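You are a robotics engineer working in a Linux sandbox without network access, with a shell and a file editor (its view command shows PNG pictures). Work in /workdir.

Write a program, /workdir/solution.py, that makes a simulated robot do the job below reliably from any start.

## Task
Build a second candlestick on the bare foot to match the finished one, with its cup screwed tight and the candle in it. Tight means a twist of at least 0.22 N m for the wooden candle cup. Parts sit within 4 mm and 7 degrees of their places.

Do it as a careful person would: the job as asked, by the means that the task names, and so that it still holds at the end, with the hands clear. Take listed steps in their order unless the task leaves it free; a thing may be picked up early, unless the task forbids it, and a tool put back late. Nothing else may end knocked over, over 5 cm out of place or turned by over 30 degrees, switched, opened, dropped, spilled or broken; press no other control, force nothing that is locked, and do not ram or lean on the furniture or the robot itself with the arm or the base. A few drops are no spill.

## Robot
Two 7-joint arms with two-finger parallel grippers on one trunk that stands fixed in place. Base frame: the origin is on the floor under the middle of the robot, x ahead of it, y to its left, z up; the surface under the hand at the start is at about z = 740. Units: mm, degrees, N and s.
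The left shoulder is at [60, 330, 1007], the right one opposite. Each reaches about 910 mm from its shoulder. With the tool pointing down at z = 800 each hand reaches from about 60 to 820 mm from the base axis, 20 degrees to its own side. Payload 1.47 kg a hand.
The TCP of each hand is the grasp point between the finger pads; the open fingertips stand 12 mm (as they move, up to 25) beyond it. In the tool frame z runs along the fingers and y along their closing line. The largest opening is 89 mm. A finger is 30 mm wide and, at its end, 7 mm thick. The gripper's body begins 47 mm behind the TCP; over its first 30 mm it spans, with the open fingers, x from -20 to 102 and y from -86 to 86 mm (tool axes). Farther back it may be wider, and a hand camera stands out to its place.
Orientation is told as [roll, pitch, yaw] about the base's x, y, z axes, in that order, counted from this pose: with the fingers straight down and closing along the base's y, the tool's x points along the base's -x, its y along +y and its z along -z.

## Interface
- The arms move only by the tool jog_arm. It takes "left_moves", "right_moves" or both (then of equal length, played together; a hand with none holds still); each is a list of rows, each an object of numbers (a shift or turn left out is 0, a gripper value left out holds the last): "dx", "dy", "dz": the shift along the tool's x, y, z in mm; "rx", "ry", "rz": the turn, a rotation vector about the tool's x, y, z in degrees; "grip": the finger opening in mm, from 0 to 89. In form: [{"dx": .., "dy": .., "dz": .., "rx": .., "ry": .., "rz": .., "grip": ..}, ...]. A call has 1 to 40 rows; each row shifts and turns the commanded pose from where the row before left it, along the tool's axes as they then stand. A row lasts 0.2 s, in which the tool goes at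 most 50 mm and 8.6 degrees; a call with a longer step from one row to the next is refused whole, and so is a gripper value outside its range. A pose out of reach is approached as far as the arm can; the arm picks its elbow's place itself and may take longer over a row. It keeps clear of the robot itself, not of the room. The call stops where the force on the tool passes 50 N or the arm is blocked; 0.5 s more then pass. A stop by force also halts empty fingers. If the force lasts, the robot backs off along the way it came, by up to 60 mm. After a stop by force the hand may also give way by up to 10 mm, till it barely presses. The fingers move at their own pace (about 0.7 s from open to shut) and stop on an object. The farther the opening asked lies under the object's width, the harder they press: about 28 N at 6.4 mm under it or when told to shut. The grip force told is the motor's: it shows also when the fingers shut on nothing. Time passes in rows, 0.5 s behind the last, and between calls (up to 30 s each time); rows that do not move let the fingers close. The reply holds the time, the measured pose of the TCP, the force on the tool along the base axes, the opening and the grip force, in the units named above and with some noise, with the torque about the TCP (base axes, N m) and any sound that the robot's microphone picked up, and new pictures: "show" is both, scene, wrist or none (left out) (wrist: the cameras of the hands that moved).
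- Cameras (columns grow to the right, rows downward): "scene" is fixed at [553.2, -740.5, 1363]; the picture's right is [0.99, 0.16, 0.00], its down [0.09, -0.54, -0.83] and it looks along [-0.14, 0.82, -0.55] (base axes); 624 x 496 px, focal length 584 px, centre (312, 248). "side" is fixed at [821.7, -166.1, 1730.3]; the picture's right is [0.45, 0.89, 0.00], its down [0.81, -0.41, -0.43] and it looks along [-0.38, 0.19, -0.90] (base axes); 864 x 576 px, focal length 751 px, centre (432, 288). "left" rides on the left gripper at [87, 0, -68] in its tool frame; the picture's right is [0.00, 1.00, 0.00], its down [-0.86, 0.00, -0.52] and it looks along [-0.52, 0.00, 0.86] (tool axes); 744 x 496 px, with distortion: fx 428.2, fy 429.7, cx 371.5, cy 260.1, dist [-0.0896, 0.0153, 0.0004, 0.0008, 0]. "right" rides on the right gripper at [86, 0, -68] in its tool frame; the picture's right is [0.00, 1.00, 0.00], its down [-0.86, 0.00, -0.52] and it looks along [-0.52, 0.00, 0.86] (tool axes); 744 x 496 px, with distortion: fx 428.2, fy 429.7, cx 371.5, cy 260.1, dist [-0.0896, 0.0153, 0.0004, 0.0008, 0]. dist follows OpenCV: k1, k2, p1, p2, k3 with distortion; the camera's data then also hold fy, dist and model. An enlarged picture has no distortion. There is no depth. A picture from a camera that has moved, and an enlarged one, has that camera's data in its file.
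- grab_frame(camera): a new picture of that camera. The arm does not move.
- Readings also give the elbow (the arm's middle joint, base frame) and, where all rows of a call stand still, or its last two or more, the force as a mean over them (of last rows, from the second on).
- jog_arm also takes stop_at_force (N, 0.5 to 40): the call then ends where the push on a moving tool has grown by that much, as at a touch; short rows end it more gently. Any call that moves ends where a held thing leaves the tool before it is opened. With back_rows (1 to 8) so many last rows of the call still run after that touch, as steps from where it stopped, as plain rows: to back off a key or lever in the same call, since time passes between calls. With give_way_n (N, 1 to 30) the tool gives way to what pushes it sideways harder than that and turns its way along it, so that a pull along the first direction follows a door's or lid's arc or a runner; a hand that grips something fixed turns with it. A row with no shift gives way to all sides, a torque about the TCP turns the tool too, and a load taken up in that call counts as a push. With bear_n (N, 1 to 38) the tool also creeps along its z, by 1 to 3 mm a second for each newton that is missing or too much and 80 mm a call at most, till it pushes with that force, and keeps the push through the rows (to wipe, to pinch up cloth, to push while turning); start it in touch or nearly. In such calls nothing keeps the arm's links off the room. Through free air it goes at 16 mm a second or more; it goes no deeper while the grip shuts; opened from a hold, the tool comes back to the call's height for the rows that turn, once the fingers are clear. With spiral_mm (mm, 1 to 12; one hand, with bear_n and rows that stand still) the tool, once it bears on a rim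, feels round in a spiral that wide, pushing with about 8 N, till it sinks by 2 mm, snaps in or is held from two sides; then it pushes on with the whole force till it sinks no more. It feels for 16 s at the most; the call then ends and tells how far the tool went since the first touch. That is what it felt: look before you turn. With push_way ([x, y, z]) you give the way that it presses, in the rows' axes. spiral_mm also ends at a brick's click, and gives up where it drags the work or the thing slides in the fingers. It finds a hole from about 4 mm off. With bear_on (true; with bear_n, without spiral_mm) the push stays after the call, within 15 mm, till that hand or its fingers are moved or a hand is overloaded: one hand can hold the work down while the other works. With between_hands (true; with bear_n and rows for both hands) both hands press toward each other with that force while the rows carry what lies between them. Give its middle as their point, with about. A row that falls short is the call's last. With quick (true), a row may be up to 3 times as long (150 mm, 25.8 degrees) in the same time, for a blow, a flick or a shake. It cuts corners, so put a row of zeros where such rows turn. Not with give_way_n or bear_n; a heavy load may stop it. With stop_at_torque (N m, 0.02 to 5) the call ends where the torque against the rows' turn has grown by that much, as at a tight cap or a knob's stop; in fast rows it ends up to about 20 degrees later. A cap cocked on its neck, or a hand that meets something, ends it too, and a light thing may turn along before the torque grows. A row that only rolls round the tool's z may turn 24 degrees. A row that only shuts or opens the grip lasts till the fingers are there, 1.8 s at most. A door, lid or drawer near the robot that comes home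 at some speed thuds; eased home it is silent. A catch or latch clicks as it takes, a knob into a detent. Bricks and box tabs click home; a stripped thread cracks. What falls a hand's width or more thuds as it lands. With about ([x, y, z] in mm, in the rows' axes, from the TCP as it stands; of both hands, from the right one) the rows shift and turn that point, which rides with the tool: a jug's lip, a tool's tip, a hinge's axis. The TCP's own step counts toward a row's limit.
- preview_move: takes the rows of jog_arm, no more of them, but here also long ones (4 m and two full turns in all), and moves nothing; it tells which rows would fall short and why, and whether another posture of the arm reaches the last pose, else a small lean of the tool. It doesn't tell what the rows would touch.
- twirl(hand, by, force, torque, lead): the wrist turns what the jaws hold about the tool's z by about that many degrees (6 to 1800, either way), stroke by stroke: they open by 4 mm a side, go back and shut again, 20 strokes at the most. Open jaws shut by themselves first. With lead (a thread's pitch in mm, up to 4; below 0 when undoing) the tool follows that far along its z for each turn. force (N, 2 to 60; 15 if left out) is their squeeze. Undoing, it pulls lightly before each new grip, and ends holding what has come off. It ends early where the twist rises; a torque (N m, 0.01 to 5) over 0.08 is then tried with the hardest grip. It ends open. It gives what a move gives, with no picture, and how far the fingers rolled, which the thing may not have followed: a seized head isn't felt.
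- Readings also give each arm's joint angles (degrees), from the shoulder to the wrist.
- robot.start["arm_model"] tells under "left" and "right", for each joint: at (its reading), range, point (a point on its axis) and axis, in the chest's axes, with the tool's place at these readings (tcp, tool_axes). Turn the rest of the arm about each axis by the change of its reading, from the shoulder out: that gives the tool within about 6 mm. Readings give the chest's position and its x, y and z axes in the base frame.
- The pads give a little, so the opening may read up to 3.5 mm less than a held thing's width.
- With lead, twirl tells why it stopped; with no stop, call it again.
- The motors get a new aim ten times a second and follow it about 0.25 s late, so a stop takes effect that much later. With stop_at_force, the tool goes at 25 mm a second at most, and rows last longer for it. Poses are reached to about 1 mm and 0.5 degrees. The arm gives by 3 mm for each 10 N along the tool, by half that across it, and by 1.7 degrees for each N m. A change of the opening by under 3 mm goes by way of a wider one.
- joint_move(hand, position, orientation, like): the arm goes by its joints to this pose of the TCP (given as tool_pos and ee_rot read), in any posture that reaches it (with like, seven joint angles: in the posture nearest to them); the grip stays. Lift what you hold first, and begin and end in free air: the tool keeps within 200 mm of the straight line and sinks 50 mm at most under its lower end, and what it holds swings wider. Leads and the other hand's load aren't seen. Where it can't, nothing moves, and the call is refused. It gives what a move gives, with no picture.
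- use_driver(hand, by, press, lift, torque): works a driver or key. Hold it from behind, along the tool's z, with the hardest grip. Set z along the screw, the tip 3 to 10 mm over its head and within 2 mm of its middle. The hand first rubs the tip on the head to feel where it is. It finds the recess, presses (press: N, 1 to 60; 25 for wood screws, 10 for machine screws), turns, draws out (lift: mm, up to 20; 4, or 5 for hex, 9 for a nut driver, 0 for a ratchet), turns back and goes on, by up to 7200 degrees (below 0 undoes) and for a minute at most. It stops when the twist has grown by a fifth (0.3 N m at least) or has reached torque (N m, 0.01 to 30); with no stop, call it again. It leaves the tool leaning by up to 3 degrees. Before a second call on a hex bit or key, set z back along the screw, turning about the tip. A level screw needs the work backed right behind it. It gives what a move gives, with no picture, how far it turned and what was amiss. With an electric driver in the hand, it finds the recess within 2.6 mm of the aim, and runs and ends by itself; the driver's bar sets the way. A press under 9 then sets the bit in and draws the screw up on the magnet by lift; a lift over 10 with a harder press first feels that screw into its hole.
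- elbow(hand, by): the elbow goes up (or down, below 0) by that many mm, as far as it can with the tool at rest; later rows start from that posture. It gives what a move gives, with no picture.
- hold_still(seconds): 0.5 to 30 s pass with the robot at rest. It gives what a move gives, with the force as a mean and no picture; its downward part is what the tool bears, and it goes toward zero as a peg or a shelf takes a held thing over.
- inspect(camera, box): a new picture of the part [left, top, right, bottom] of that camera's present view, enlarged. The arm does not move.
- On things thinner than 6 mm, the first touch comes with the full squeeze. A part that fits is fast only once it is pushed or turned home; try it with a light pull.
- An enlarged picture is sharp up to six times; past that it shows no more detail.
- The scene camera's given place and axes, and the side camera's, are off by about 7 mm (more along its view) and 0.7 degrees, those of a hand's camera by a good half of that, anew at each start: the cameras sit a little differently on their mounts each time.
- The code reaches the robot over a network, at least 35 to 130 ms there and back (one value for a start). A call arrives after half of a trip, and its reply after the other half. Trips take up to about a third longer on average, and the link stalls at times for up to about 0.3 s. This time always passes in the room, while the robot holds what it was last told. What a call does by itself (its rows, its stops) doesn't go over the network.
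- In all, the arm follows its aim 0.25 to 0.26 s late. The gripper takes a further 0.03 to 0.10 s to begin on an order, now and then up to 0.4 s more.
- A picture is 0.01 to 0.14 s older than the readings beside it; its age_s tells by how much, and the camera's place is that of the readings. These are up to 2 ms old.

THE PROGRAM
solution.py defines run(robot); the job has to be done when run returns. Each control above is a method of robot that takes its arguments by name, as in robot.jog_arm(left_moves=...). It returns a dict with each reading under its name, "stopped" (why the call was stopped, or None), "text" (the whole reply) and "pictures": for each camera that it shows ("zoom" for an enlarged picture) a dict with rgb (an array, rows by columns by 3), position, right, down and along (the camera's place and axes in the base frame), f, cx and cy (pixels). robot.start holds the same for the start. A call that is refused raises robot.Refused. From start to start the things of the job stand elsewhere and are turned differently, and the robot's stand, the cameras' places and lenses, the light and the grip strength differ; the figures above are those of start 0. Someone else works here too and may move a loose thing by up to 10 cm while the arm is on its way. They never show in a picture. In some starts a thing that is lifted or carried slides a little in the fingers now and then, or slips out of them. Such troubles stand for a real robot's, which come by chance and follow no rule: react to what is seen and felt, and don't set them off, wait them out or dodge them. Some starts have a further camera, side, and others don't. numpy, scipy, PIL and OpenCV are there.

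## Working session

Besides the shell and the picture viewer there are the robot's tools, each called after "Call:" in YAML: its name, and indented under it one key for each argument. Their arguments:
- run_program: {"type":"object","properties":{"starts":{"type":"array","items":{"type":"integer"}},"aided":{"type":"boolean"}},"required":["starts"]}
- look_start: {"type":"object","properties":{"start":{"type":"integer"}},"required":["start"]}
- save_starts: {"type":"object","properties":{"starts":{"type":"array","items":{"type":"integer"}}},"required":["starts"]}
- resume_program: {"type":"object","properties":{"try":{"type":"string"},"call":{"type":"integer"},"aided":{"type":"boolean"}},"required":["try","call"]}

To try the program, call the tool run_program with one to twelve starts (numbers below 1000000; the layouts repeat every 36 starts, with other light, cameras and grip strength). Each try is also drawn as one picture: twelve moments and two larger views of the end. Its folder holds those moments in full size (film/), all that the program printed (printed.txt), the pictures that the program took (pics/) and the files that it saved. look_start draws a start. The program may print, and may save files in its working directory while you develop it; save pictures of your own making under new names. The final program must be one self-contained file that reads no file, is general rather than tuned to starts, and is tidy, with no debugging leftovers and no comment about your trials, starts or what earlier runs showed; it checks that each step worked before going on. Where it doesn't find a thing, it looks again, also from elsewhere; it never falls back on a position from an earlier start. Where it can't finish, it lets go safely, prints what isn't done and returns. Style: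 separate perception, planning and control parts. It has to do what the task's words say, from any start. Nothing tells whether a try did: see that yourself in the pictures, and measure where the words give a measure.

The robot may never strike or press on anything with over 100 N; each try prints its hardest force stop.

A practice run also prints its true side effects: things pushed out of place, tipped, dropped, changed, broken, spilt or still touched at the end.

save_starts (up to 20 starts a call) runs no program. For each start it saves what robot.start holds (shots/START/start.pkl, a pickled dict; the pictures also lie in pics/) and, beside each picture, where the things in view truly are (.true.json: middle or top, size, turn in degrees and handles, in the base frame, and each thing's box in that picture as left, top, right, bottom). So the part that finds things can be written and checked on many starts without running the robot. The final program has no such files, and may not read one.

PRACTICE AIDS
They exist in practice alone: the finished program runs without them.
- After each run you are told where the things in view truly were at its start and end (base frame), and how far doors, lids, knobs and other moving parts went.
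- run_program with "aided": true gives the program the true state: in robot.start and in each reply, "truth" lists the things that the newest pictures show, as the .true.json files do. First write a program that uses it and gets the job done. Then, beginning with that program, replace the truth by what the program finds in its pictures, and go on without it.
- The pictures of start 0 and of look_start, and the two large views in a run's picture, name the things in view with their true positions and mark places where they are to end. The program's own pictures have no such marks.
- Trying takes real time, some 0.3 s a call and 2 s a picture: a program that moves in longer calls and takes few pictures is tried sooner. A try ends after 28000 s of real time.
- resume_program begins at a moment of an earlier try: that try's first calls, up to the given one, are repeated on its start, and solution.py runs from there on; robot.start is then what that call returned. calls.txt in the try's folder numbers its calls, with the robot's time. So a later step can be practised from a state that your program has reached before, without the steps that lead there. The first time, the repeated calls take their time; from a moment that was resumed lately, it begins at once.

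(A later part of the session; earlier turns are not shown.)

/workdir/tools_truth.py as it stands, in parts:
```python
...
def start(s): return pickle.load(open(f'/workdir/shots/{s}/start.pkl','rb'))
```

View /workdir/my/scenes0.png

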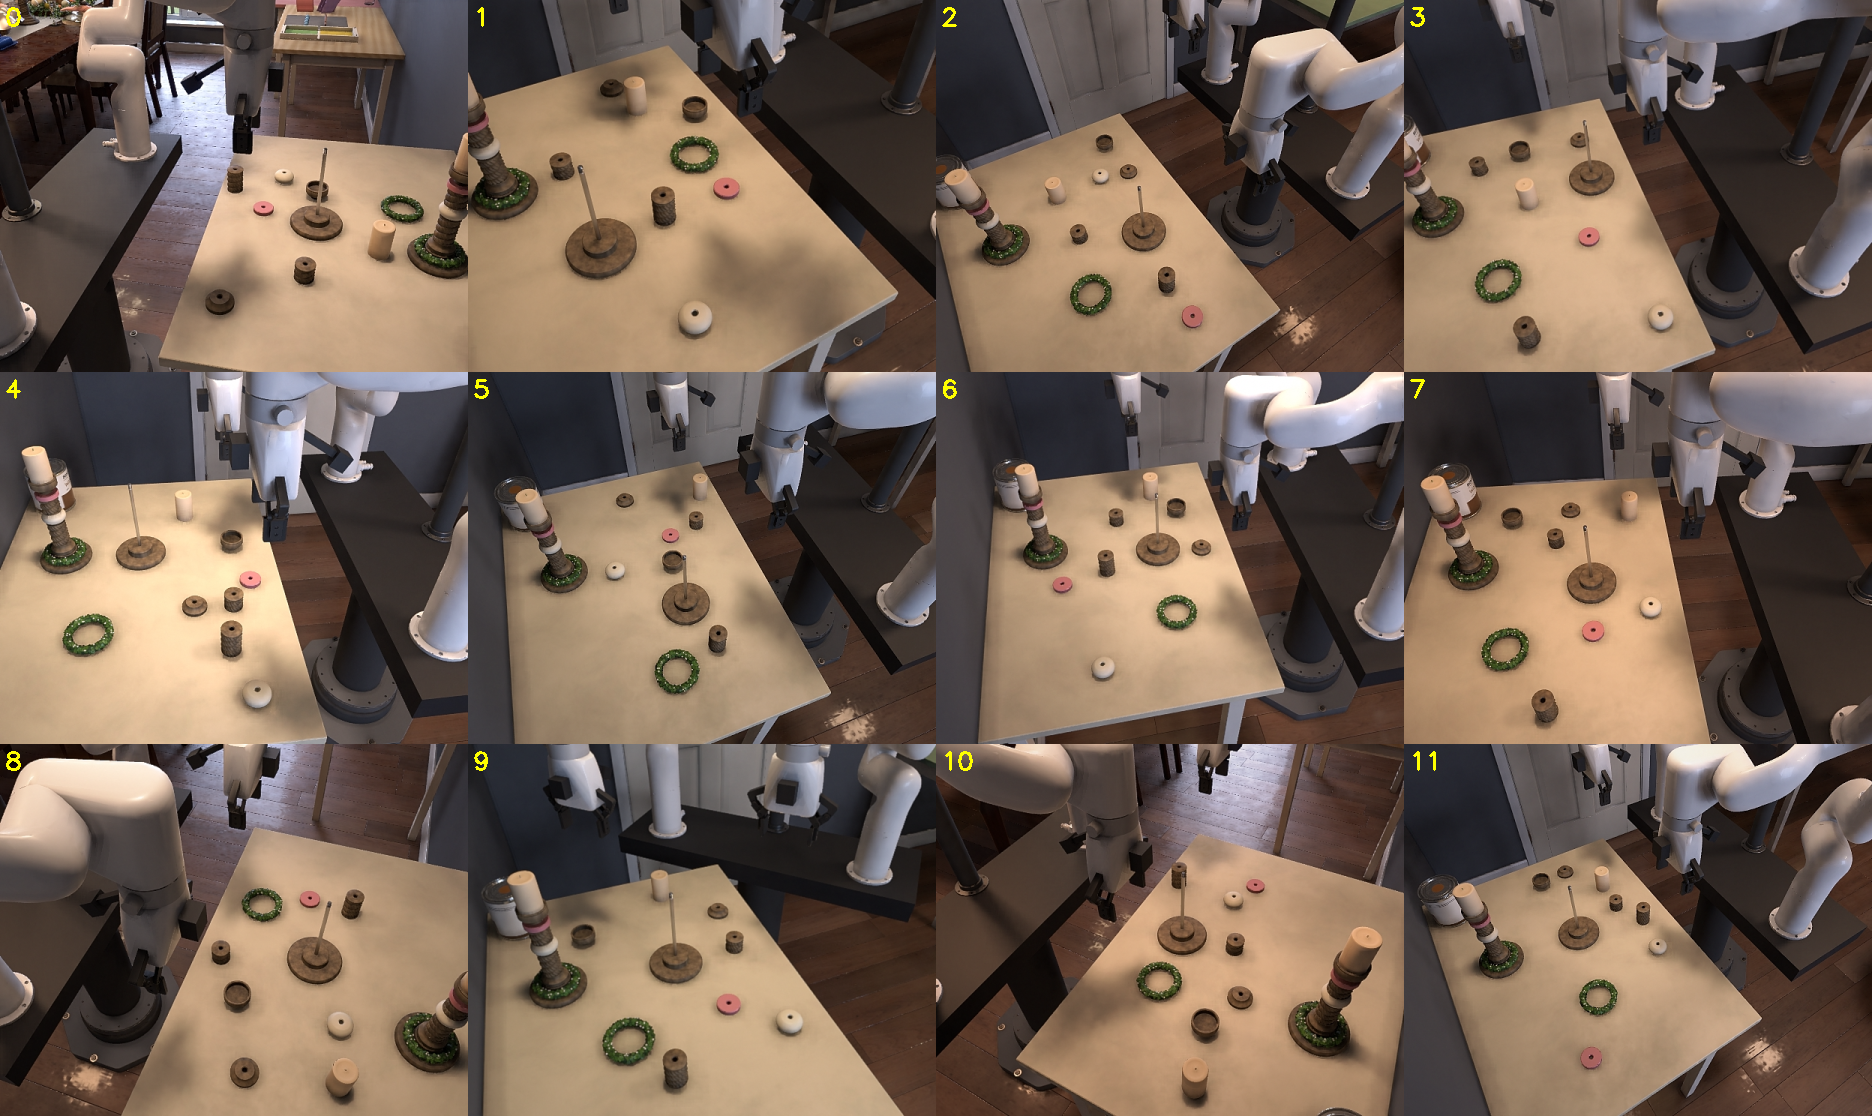

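View /workdir/my/scenes1.png

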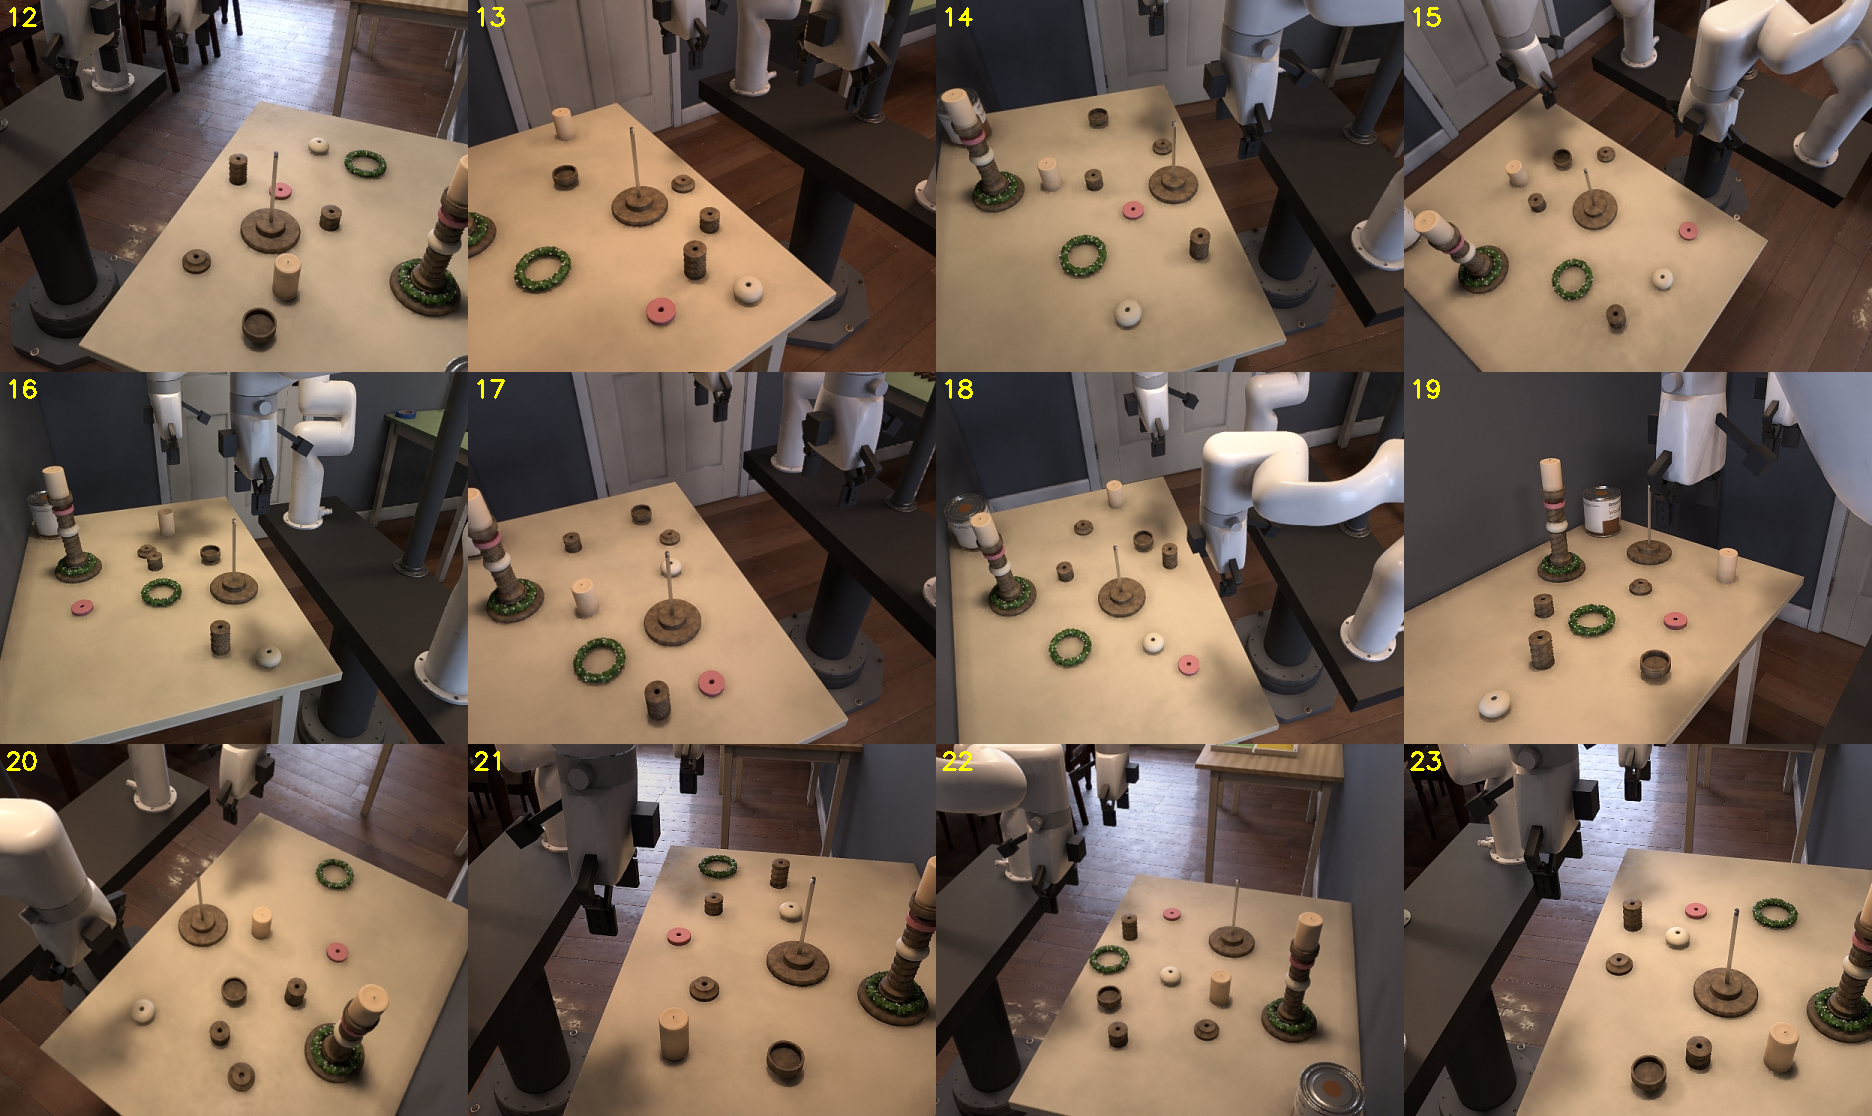

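View /workdir/my/scenes2.png

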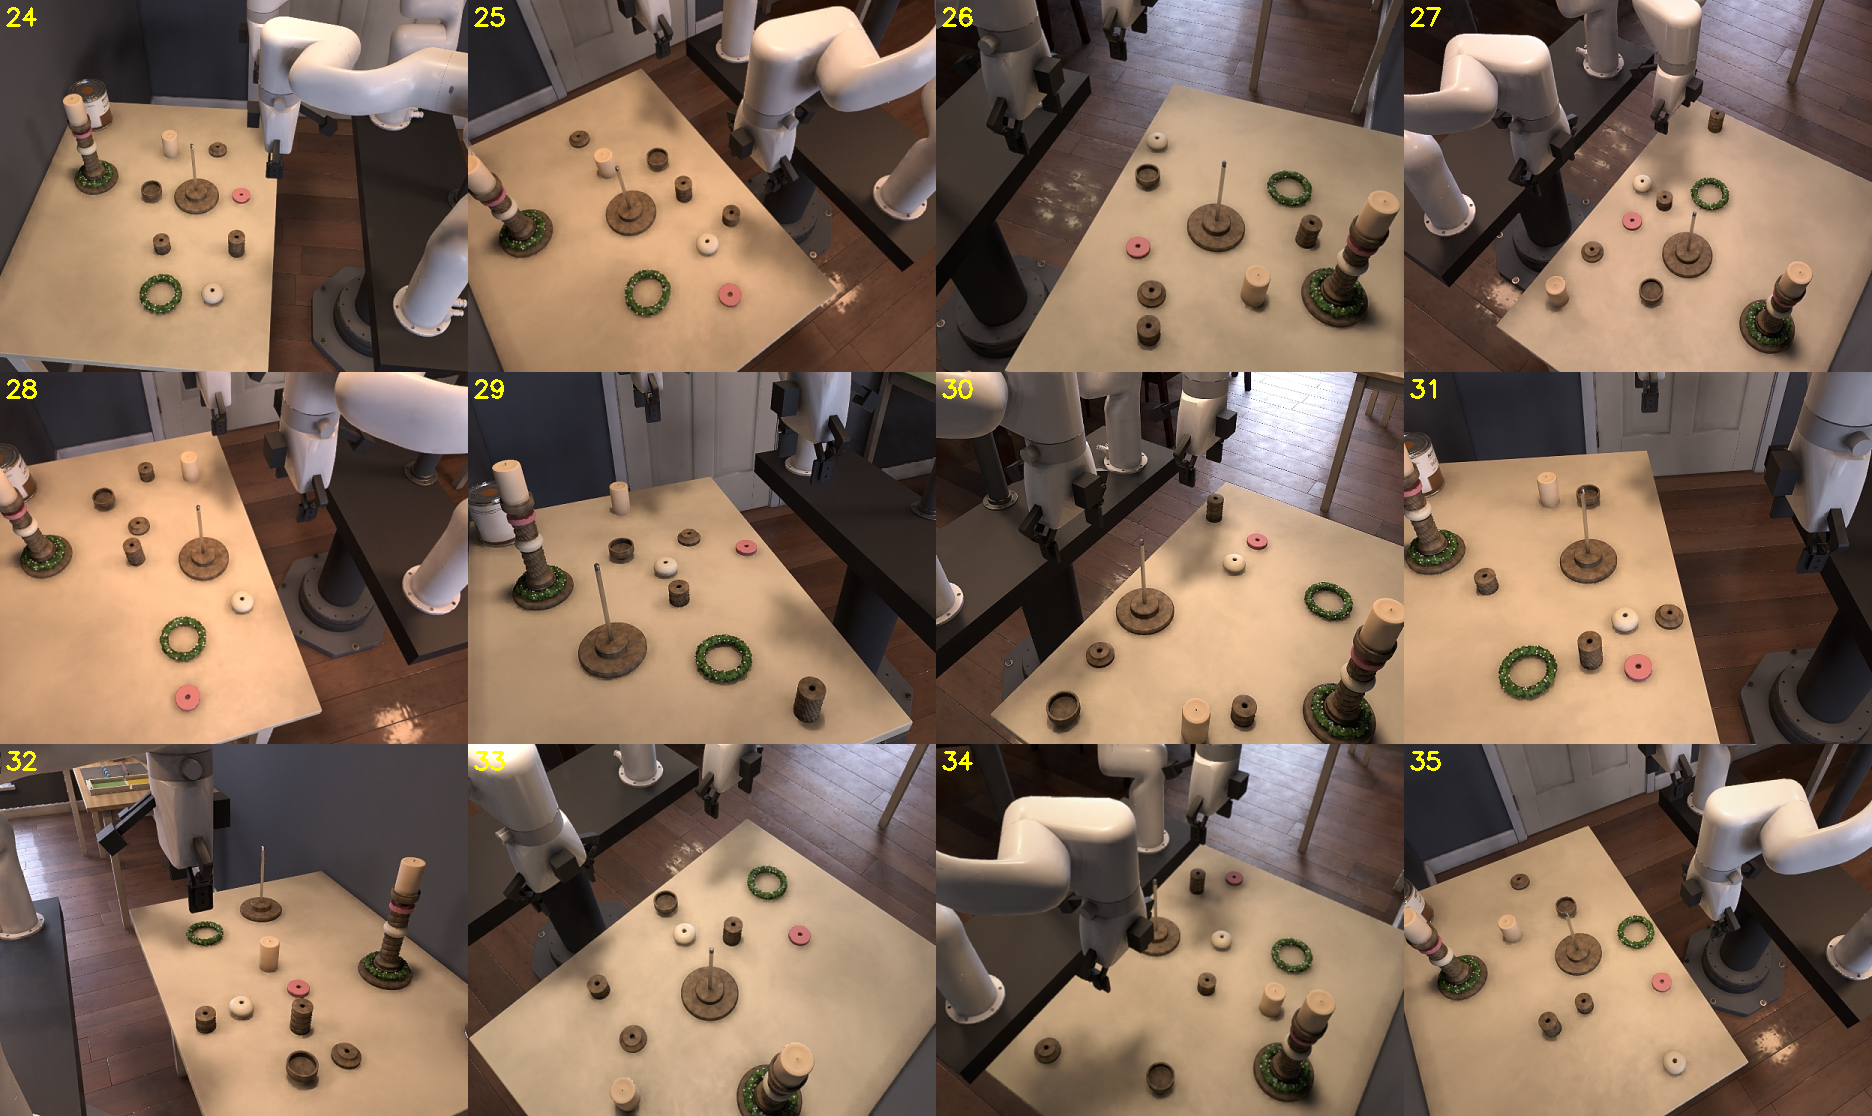

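```bash
cd /workdir; cat > solution.py <<'E'
import numpy as np, pickle
def proj(c,p):
    d=np.array(p,float)-c['position']
    z=d@c['along']
    return np.array([c['cx']+c['f']*(d@c['right'])/z, c['cy']+c['f']*(d@c['down'])/z]), c['f']/z
def run(robot):
    c=robot.start['pictures']['scene']
    T={t['name']:t for t in robot.start['truth']}
    print(robot.start['truth'])
    H,W=c['rgb'].shape[:2]
    def zoom(p,half):
        uv,s=proj(c,p); h=half*s
        box=[int(max(0,uv[0]-h)),int(max(0,uv[1]-h)),int(min(W,uv[0]+h)),int(min(H,uv[1]+h))]
        r=robot.inspect(camera='scene',box=box)
        print(box,{k:(v if k!='rgb' else v.shape) for k,v in r['pictures']['zoom'].items()})
    fin=np.array(T['finished candlestick']['centre']) if 'finished candlestick' in T else np.array([898,-100,881.])
    zoom(fin,170)
    zoom(fin+[0,0,-80],85)
    zoom(fin+[0,0,60],85)
    f=np.array(T['candlestick foot']['centre'])
    zoom(f,120)
    zoom(f+[0,0,80],40)
    zoom(np.array(robot.start['left_tool_pos'])+[0,0,80],170)
E
```

```text
(no output)
```

Call:
run_program:
  starts: [16]
  aided: true

```text
start 16: the program ran to its end; ended at 0 s after 6 calls; force stops 0; side effects: none; picture: runs/004_start16/film.png
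truly, at the start (base frame, mm): candlestick foot middle [377.0, -51.0, 840.0], turned 5.0 degrees; boxwood ring middle [552.0, -84.0, 748.0], turned 58.0 degrees; turned bell middle [564.0, -278.0, 750.0], turned -106.0 degrees; long twist middle [461.0, 129.0, 771.0], turned 119.0 degrees; wooden bead middle [377.0, 188.0, 753.0], turned -44.0 degrees; short twist middle [551.0, -206.0, 759.0], turned -5.0 degrees; wooden collar middle [737.0, -82.0, 746.0], turned -52.0 degrees; small pillar candle middle [491.0, -377.0, 777.0], turned 174.0 degrees; wooden candle cup middle [400.0, -197.0, 756.0], turned -44.0 degrees; finished candlestick middle [748.0, -250.0, 881.0], turned -90.0 degrees; wood stain tin middle [818.0, -490.0, 799.0], turned -70.0 degrees
truly, at the end (base frame, mm): candlestick foot middle [377.0, -51.0, 840.0], turned 5.0 degrees; boxwood ring middle [552.0, -84.0, 748.0], turned 58.0 degrees; turned bell middle [564.0, -278.0, 750.0], turned -106.0 degrees; long twist middle [461.0, 129.0, 771.0], turned 119.0 degrees; wooden bead middle [377.0, 188.0, 753.0], turned -44.0 degrees; short twist middle [551.0, -206.0, 759.0], turned -5.0 degrees; wooden collar middle [737.0, -82.0, 746.0], turned -52.0 degrees; small pillar candle middle [491.0, -377.0, 777.0], turned 174.0 degrees; wooden candle cup middle [400.0, -197.0, 756.0], turned -44.0 degrees; finished candlestick middle [748.0, -250.0, 881.0], turned -90.0 degrees; wood stain tin middle [818.0, -490.0, 799.0], turned -70.0 degrees
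0, 759.0], 'size': [41.0, 39.0, 38.0], 'yaw': -5.0, 'tilt': 0, 'foot_top_z': [740.0, 778.0]}, {'name': 'wooden collar', 'centre': [737.0, -82.0, 746.0], 'size': [49.0, 47.0, 12.0], 'yaw': -52.0, 'tilt': 0, 'foot_top_z': [740.0, 752.0]}, {'name': 'small pillar candle', 'centre': [491.0, -377.0, 777.0], 'size': [45.0, 45.0, 75.0], 'yaw': 174.0, 'tilt': 0, 'foot_top_z': [740.0, 815.0]}, {'name': 'wooden candle cup', 'centre': [400.0, -197.0, 756.0], 'size': [55.0, 55.0, 32.0], 'yaw': -44.0, 'tilt': 0, 'foot_top_z': [740.0, 772.0]}, {'name': 'finished candlestick', 'centre': [748.0, -250.0, 881.0], 'size': [120.0, 120.0, 282.0], 'yaw': -90.0, 'tilt': 0, 'foot_top_z': [740.0, 1022.0]}, {'name': 'wood stain tin', 'centre': [818.0, -490.0, 799.0], 'size': [108.0, 108.0, 118.0], 'yaw': -70.0, 'tilt': 0, 'foot_top_z': [740.0, 858.0]}]
[0, 111, 178, 297] {'position': array([ 602.1,  688. , 1358.9]), 'right': array([-0.9562,  0.2928,  0.    ]), 'down': array([ 0.1632,  0.533 , -0.8302]), 'along': array([-0.2431, -0.7938, -0.5575]), 'f': 1426.6, 'cx': 832.0, 'cy': 365.3, 'age_s': 0.034, 'rgb': (496, 624, 3)}
[50, 196, 139, 285] {'position': array([ 602.1,  688. , 1358.9]), 'right': array([-0.9562,  0.2928,  0.    ]), 'down': array([ 0.1632,  0.533 , -0.8302]), 'along': array([-0.2431, -0.7938, -0.5575]), 'f': 2981.5, 'cx': 1524.1, 'cy': 289.8, 'age_s': 0.027, 'rgb': (496, 624, 3)}
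[28, 126, 125, 222] {'position': array([ 602.1,  688. , 1358.9]), 'right': array([-0.9562,  0.2928,  0.    ]), 'down': array([ 0.1632,  0.533 , -0.8302]), 'along': array([-0.2431, -0.7938, -0.5575]), 'f': 2764.1, 'cx': 1528.7, 'cy': 630.3, 'age_s': 0.02, 'rgb': (496, 624, 3)}
[242, 179, 380, 317] {'position': array([ 602.1,  688. , 1358.9]), 'right': array([-0.9562,  0.2928,  0.    ]), 'down': array([ 0.1632,  0.533 , -0.8302]), 'along': array([-0.2431, -0.7938, -0.5575]), 'f': 1922.9, 'cx': 315.6, 'cy': 248.0, 'age_s': 0.037, 'rgb': (496, 624, 3)}
[287, 183, 335, 232] {'position': array([ 602.1,  688. , 1358.9]), 'right': array([-0.9562,  0.2928,  0.    ]), 'down': array([ 0.1632,  0.533 , -0.8302]), 'along': array([-0.2431, -0.7938, -0.5575]), 'f': 5415.4, 'cx': 322.1, 'cy': 658.0, 'age_s': 0.04, 'rgb': (496, 624, 3)}
[199, 0, 473, 244] {'position': array([ 602.1,  688. , 1358.9]), 'right': array([-0.9562,  0.2928,  0.    ]), 'down': array([ 0.1632,  0.533 , -0.8302]), 'along': array([-0.2431, -0.7938, -0.5575]), 'f': 1087.5, 'cx': 263.2, 'cy': 504.1, 'age_s': 0.033, 'rgb': (496, 624, 3)}
```

```bash
cd /workdir; ls -R runs/004_start16 | head -40; cat runs/004_start16/calls.txt; cat > montage.py <<'E'
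import sys,cv2,numpy as np
def montage(files,out,cols=3,w=None):
    ims=[cv2.imread(f) if isinstance(f,str) else f for f in files]
    w=w or ims[0].shape[1]
    h=int(round(ims[0].shape[0]*w/ims[0].shape[1]))
    o=[]
    for f,im in zip(files,ims):
        s=min(w/im.shape[1],h/im.shape[0])
        r=cv2.resize(im,None,fx=s,fy=s,interpolation=cv2.INTER_AREA if s<1 else cv2.INTER_CUBIC)[:h,:w]
        c=np.zeros((h,w,3),np.uint8); c[:r.shape[0],:r.shape[1]]=r
        if isinstance(f,str): cv2.putText(c,f.split('/')[-1][:-4],(4,14),0,0.45,(0,255,255),1)
        o.append(c)
    while len(o)%cols: o.append(np.zeros_like(o[0]))
    cv2.imwrite(out,np.vstack([np.hstack(o[i:i+cols]) for i in range(0,len(o),cols)]))
if __name__=='__main__':
    montage(sys.argv[4:],sys.argv[1],int(sys.argv[2]),int(sys.argv[3]))
E
python3 montage.py my/m.png 3 624 runs/004_start16/pics/*zoom*.png
```

```text
runs/004_start16:
calls.txt
film
film.png
pics
printed.txt
solution.py

runs/004_start16/film:
00_0s.png
01_0s.png
02_0s.png
03_0s.png
04_0s.png
05_0s.png
06_0s.png
07_0s.png
08_0s.png
09_0s.png
10_0s.png
11_0s.png

runs/004_start16/pics:
000_left.json
000_left.png
000_right.json
000_right.png
000_scene.json
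000_scene.png
000_side.json
000_side.png
001_zoom.json
001_zoom.png
002_zoom.json
002_zoom.png
003_zoom.json
003_zoom.png
004_zoom.json
004_zoom.png
005_zoom.json
1 0.1 s inspect
2 0.2 s inspect
3 0.2 s inspect
4 0.3 s inspect
5 0.4 s inspect
6 0.4 s inspect
```

View /workdir/my/m.png

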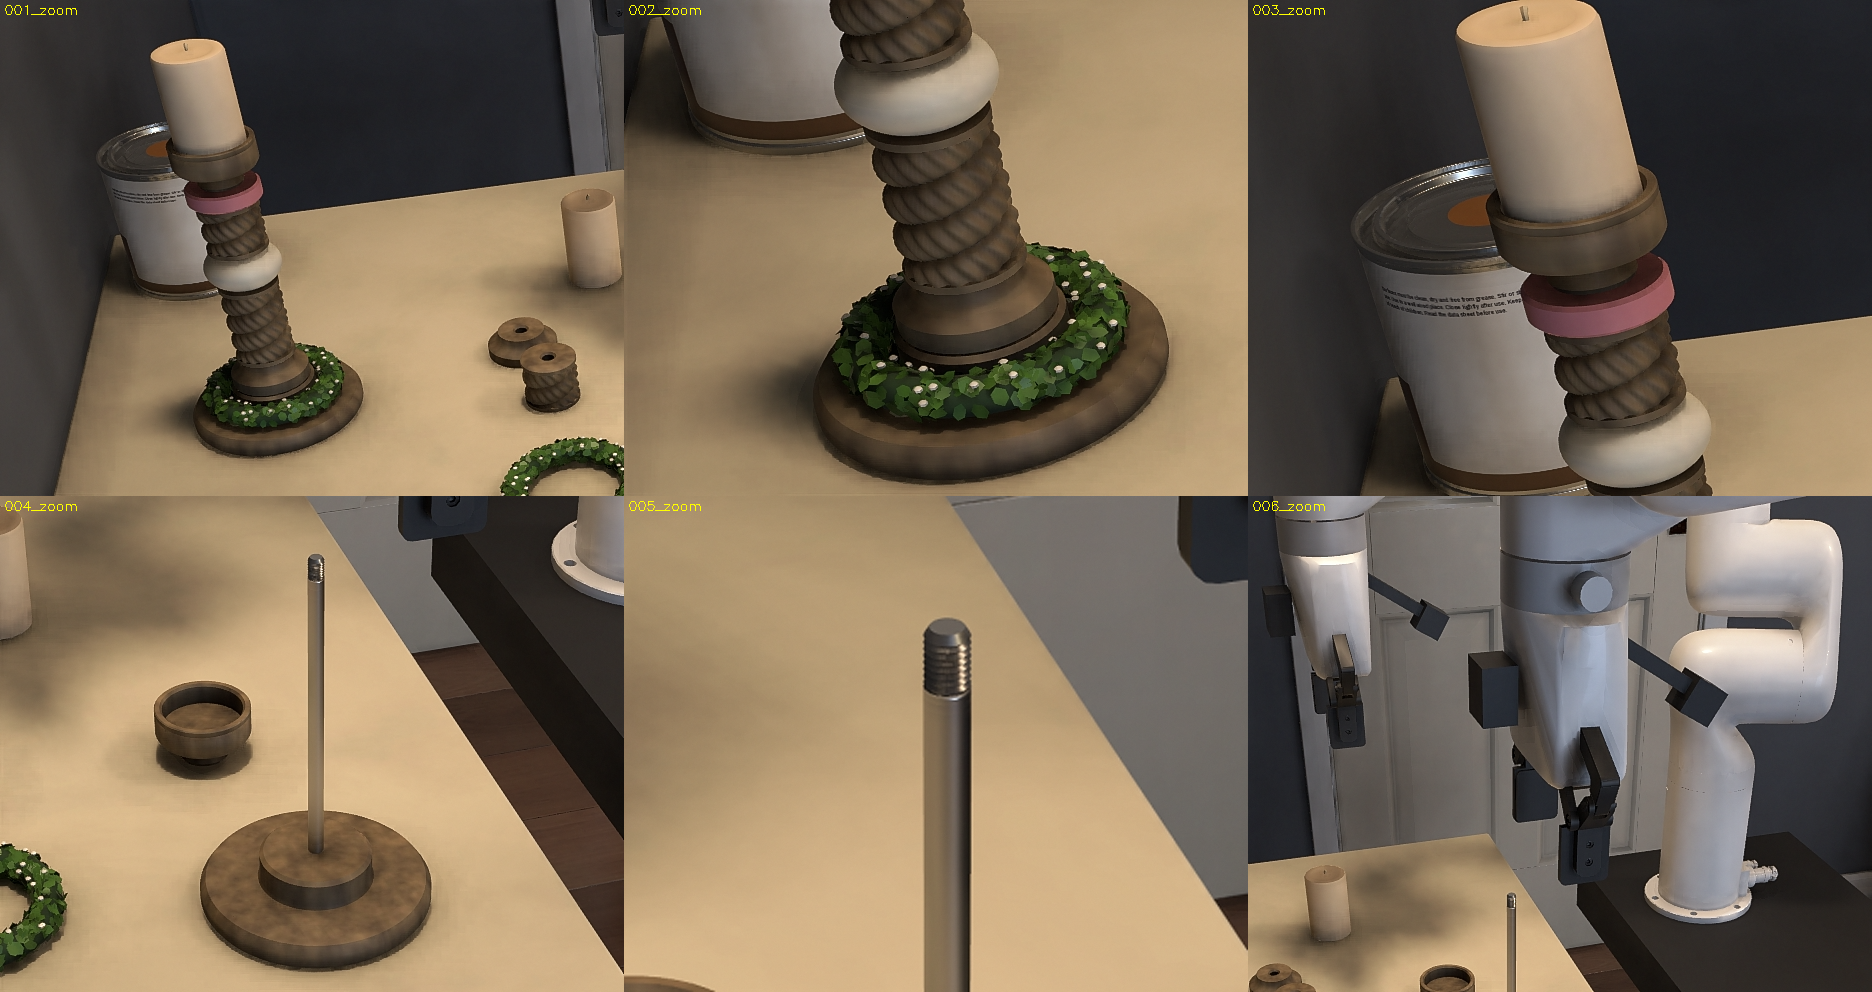

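```bash
cd /workdir; cat > devlib.py <<'E'
import numpy as np, pickle, math
from scipy.spatial.transform import Rotation as Rot
R0=np.diag([-1.,1,-1])
def rotm(rpy): return Rot.from_euler('xyz',rpy,degrees=True).as_matrix()@R0
def rpy(R): return Rot.from_matrix(R@R0.T).as_euler('xyz',degrees=True)
def proj(c,p):
    d=np.array(p,float)-c['position']
    z=d@c['along']
    x,y=(d@c['right'])/z,(d@c['down'])/z
    if 'dist' in c:
        k1,k2,p1,p2,k3=c['dist']; r2=x*x+y*y; g=1+k1*r2+k2*r2*r2+k3*r2**3
        x,y=x*g+2*p1*x*y+p2*(r2+2*x*x), y*g+p1*(r2+2*y*y)+2*p2*x*y
    return np.array([c['cx']+c['f']*x, c['cy']+c.get('fy',c['f'])*y]), c['f']/z
class Dev:
    def __init__(s,robot):
        s.r=robot; s.last=robot.start; s.log=[]
    def pose(s,h): return np.array(s.last[h+'_tool_pos'],float), rotm(s.last[h+'_ee_rot'])
    def rows(s,h,p1,R1,step=45,turn=8,grip=None):
        p0,R0_=s.pose(h); rv=Rot.from_matrix(R0_.T@R1).as_rotvec()
        n=max(1,math.ceil(np.linalg.norm(p1-p0)/step),math.ceil(np.degrees(np.linalg.norm(rv))/turn))
        out=[]
        for i in range(n):
            Ri=R0_@Rot.from_rotvec(rv*i/n).as_matrix(); d=Ri.T@(p1-p0)/n; w=np.degrees(rv)/n
            row=dict(dx=d[0],dy=d[1],dz=d[2],rx=w[0],ry=w[1],rz=w[2])
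            if grip is not None: row['grip']=grip
            out.append({k:float(v) for k,v in row.items()})
        return out
    def jog(s,h,rows,**k):
        s.last=s.r.jog_arm(**{h+'_moves':rows},**k); s.log.append(s.last); return s.last
    def move(s,h,p,R=None,step=45,turn=8,grip=None,**k):
        p=np.array(p,float); R=s.pose(h)[1] if R is None else R
        rows=s.rows(h,p,R,step,turn,grip)
        for i in range(0,len(rows),40):
            r=s.jog(h,rows[i:i+40],**k)
            if r['stopped']: break
        q,Q=s.pose(h)
        print('move',h,np.round(p,1),'err',np.round(q-p,1),round(np.degrees(Rot.from_matrix(Q.T@R).magnitude()),2),'stop',r['stopped'],'F',r[h+'_contact_force'],'open',r[h+'_opening'],'J',r[h+'_joint angles'])
        return r
    def zoom(s,cam,c,p,half):
        H,W=c['rgb'].shape[:2]
        uv,k=proj(c,p); h=half*k
        box=[int(max(0,uv[0]-h)),int(max(0,uv[1]-h)),int(min(W,uv[0]+h)),int(min(H,uv[1]+h))]
        r=s.r.inspect(camera=cam,box=box); s.log.append(r); return r
    def frame(s,cam):
        r=s.r.grab_frame(camera=cam); s.log.append(r); return r
    def save(s,name='log.pkl'): pickle.dump(s.log,open(name,'wb'))
E
cat > exp.py <<'E'
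def run(robot):
    d=Dev(robot)
    c=robot.start['pictures']['scene']
    P=np.array([520,270,1000.])
    v=P+[0,0,100]-c['position']; v/=np.linalg.norm(v)
    # tool y along the view ray
    y=-v; x=np.cross(y,[0,0,-1.]); x/=np.linalg.norm(x); z=np.cross(x,y)
    R=np.c_[x,y,z]; print(rpy(R))
    r=d.move('left',P,R); print(r['text'])
    r=d.zoom('scene',c,P-z*100,170); print(r['text'], r.keys())
    r=d.zoom('scene',c,P-z*30,80)
    d.move('left',P,R,grip=40); d.jog('left',[dict(grip=40)])
    r=d.zoom('scene',c,P-z*30,80)
    R2=R@Rot.from_euler('z',90,degrees=True).as_matrix()
    d.move('left',P,R2,grip=89)
    r=d.zoom('scene',c,P-z*100,170)
    d.jog('left',[dict(grip=50)])
    r=d.zoom('scene',c,P-z*30,100)
    d.jog('left',[dict(grip=0)])
    r=d.zoom('scene',c,P-z*30,100)
    print(d.last['text'])
    d.save()
E
cat devlib.py exp.py > solution.py
```

```text
(no output)
```

Call:
run_program:
  starts: [16]

```text
start 16: the program ran to its end; ended at 12 s after 12 calls; force stops 0; side effects: none; picture: runs/005_start16/film.png
truly, at the start (base frame, mm): candlestick foot middle [377.0, -51.0, 840.0], turned 5.0 degrees; boxwood ring middle [552.0, -84.0, 748.0], turned 58.0 degrees; turned bell middle [564.0, -278.0, 750.0], turned -106.0 degrees; long twist middle [461.0, 129.0, 771.0], turned 119.0 degrees; wooden bead middle [377.0, 188.0, 753.0], turned -44.0 degrees; short twist middle [551.0, -206.0, 759.0], turned -5.0 degrees; wooden collar middle [737.0, -82.0, 746.0], turned -52.0 degrees; small pillar candle middle [491.0, -377.0, 777.0], turned 174.0 degrees; wooden candle cup middle [400.0, -197.0, 756.0], turned -44.0 degrees; finished candlestick middle [748.0, -250.0, 881.0], turned -90.0 degrees; wood stain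 tin middle [818.0, -490.0, 799.0], turned -70.0 degrees
truly, at the end (base frame, mm): candlestick foot middle [377.0, -51.0, 840.0], turned 5.0 degrees; boxwood ring middle [552.0, -84.0, 748.0], turned 58.0 degrees; turned bell middle [564.0, -278.0, 750.0], turned -106.0 degrees; long twist middle [461.0, 129.0, 771.0], turned 119.0 degrees; wooden bead middle [377.0, 188.0, 753.0], turned -44.0 degrees; short twist middle [551.0, -206.0, 759.0], turned -5.0 degrees; wooden collar middle [737.0, -82.0, 746.0], turned -52.0 degrees; small pillar candle middle [491.0, -377.0, 777.0], turned 174.0 degrees; wooden candle cup middle [400.0, -197.0, 756.0], turned -44.0 degrees; finished candlestick middle [748.0, -250.0, 881.0], turned -90.0 degrees; wood stain tin middle [818.0, -490.0, 799.0], turned -70.0 degrees
[ 31.28980689   0.         -11.11209783]
move left [ 520.  270. 1000.] err [-1.7  1.4  0. ] 0.11 stop None F [0.0, -0.5, -0.7] open 88.7 J [30.2, 0.4, -8.5, 114.5, -32.0, 74.2, -157.9]
t: 2.6
left_tool_pos: [518.3, 271.4, 1000.0]
left_ee_rot: [31.3, 0.0, -11.0]
left_contact_force: [0.0, -0.5, -0.7]
left_ft_torque: [-0.02, 0.01, 0.03]
left_opening: 88.7
left_grip_force: 0.0
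left_joint angles: [30.2, 0.4, -8.5, 114.5, -32.0, 74.2, -157.9]
left_elbow: [111.6, 310.4, 1301.5]
right_tool_pos: [471.0, -302.7, 1014.3]
right_ee_rot: [0.0, 0.0, 0.0]
right_contact_force: [0.8, -0.1, -0.1]
right_ft_torque: [-0.01, 0.0, 0.0]
right_opening: 88.6
right_grip_force: 0.1
right_joint angles: [70.8, -25.9, -57.0, 121.4, -22.4, 74.6, -157.1]
right_elbow: [69.5, -439.4, 1282.8]
left joints allow a turn about the tool's z of: [10.0, -330.0]
chest position: [-0.0, -0.2, 1006.7]
chest axes: [[1.0, 0.0, 0.0], [0.0, 1.0, 0.0], [0.0, 0.0, 1.0]]
1.49 times; it has an f, cx and cy of its own dict_keys(['stopped', 'text', '1.49 times; it has an f, cx and cy of its own', 'pictures'])
move left [ 520.  270. 1000.] err [ 0.   0.6 -1. ] 0.19 stop None F [0.6, -0.5, 0.1] open 39.4 J [30.2, 0.6, -8.5, 114.4, -32.0, 73.9, -158.1]
move left [ 520.  270. 1000.] err [ 0.  -2.  -1.4] 43.94 stop None F [0.3, -0.6, -0.9] open 88.6 J [-39.4, 80.9, 118.9, 108.0, -91.7, 140.5, -175.0]
t: 12.4
left_tool_pos: [520.1, 269.3, 999.8]
left_ee_rot: [22.7, 21.9, -52.7]
left_contact_force: [0.6, 0.8, -0.1]
left_mean force: [0.15, -0.06, 0.04]
left_ft_torque: [-0.01, 0.03, 0.02]
left_opening: 0.0
left_grip_force: 22.4
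left_joint angles: [-39.5, 80.8, 119.0, 108.0, -91.7, 140.5, -175.2]
left_elbow: [309.5, 475.8, 1079.7]
right_tool_pos: [471.0, -302.7, 1014.3]
right_ee_rot: [0.0, 0.0, 0.0]
right_contact_force: [-0.7, 0.5, 0.7]
right_mean force: [-0.1, -0.18, 0.02]
right_ft_torque: [0.02, 0.01, 0.01]
right_opening: 88.6
right_grip_force: 0.1
right_joint angles: [70.8, -25.9, -57.0, 121.4, -22.4, 74.6, -157.1]
right_elbow: [69.5, -439.4, 1282.8]
left joints allow a turn about the tool's z of: [0.0, -350.0]
chest position: [-0.0, -0.2, 1006.7]
chest axes: [[1.0, 0.0, 0.0], [0.0, 1.0, 0.0], [0.0, 0.0, 1.0]]
```

```bash
cd /workdir; python3 montage.py my/m.png 3 624 runs/005_start16/pics/*zoom*.png
```

```text
(no output)
```

View /workdir/my/m.png

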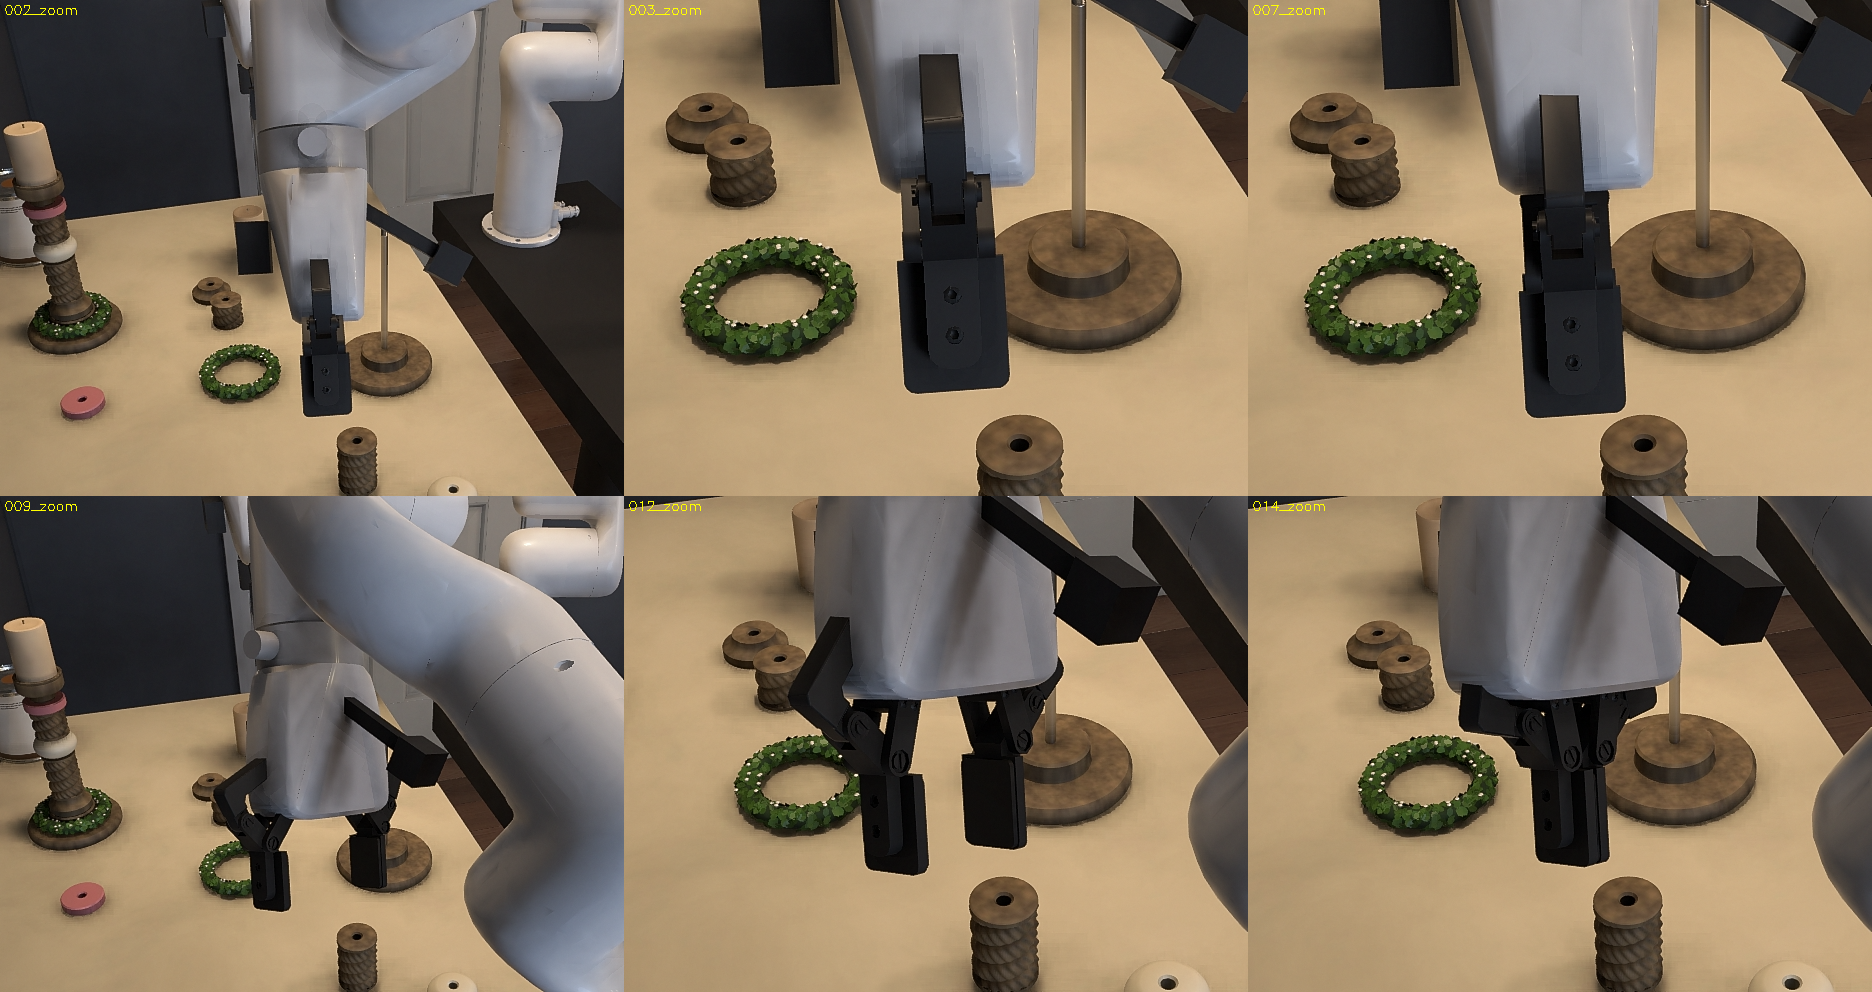

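```bash
cd /workdir; ls runs/005_start16; python3 -c "
from devlib import *
import cv2
L=pickle.load(open('runs/005_start16/log.pkl','rb'))
r=L[0]; p=np.array(r['left_tool_pos']); R=rotm(r['left_ee_rot'])
c=L[1]['pictures']['zoom']; im=c['rgb'][:,:,::-1].copy()
# rectify to the tool's y=0 plane
s=3.0
X,Z=np.meshgrid(np.arange(-130,140,1/s),np.arange(-290,40,1/s))
P=p+X[...,None]*R[:,0]+Z[...,None]*R[:,2]
d=P-c['position']; z=d@c['along']
u=c['cx']+c['f']*(d@c['right'])/z; v=c['cy']+c['f']*(d@c['down'])/z
o=cv2.remap(im,u.astype('f4'),v.astype('f4'),cv2.INTER_CUBIC)
o=(255*(o/255.)**0.7).astype('u1')
for x in range(-120,140,20):
    cv2.line(o,(int((x+130)*s),0),(int((x+130)*s),o.shape[0]),(0,255,255) if x else (0,0,255),1); cv2.putText(o,str(x),(int((x+130)*s)+2,12),0,0.4,(0,255,0))
for z in range(-280,40,20):
    cv2.line(o,(0,int((z+290)*s)),(o.shape[1],int((z+290)*s)),(0,255,255) if z else (0,0,255),1); cv2.putText(o,str(z),(2,int((z+290)*s)-2),0,0.4,(0,255,0))
cv2.imwrite('my/m.png',o)
"
```

```text
calls.txt
film
film.png
log.pkl
pics
printed.txt
solution.py
```

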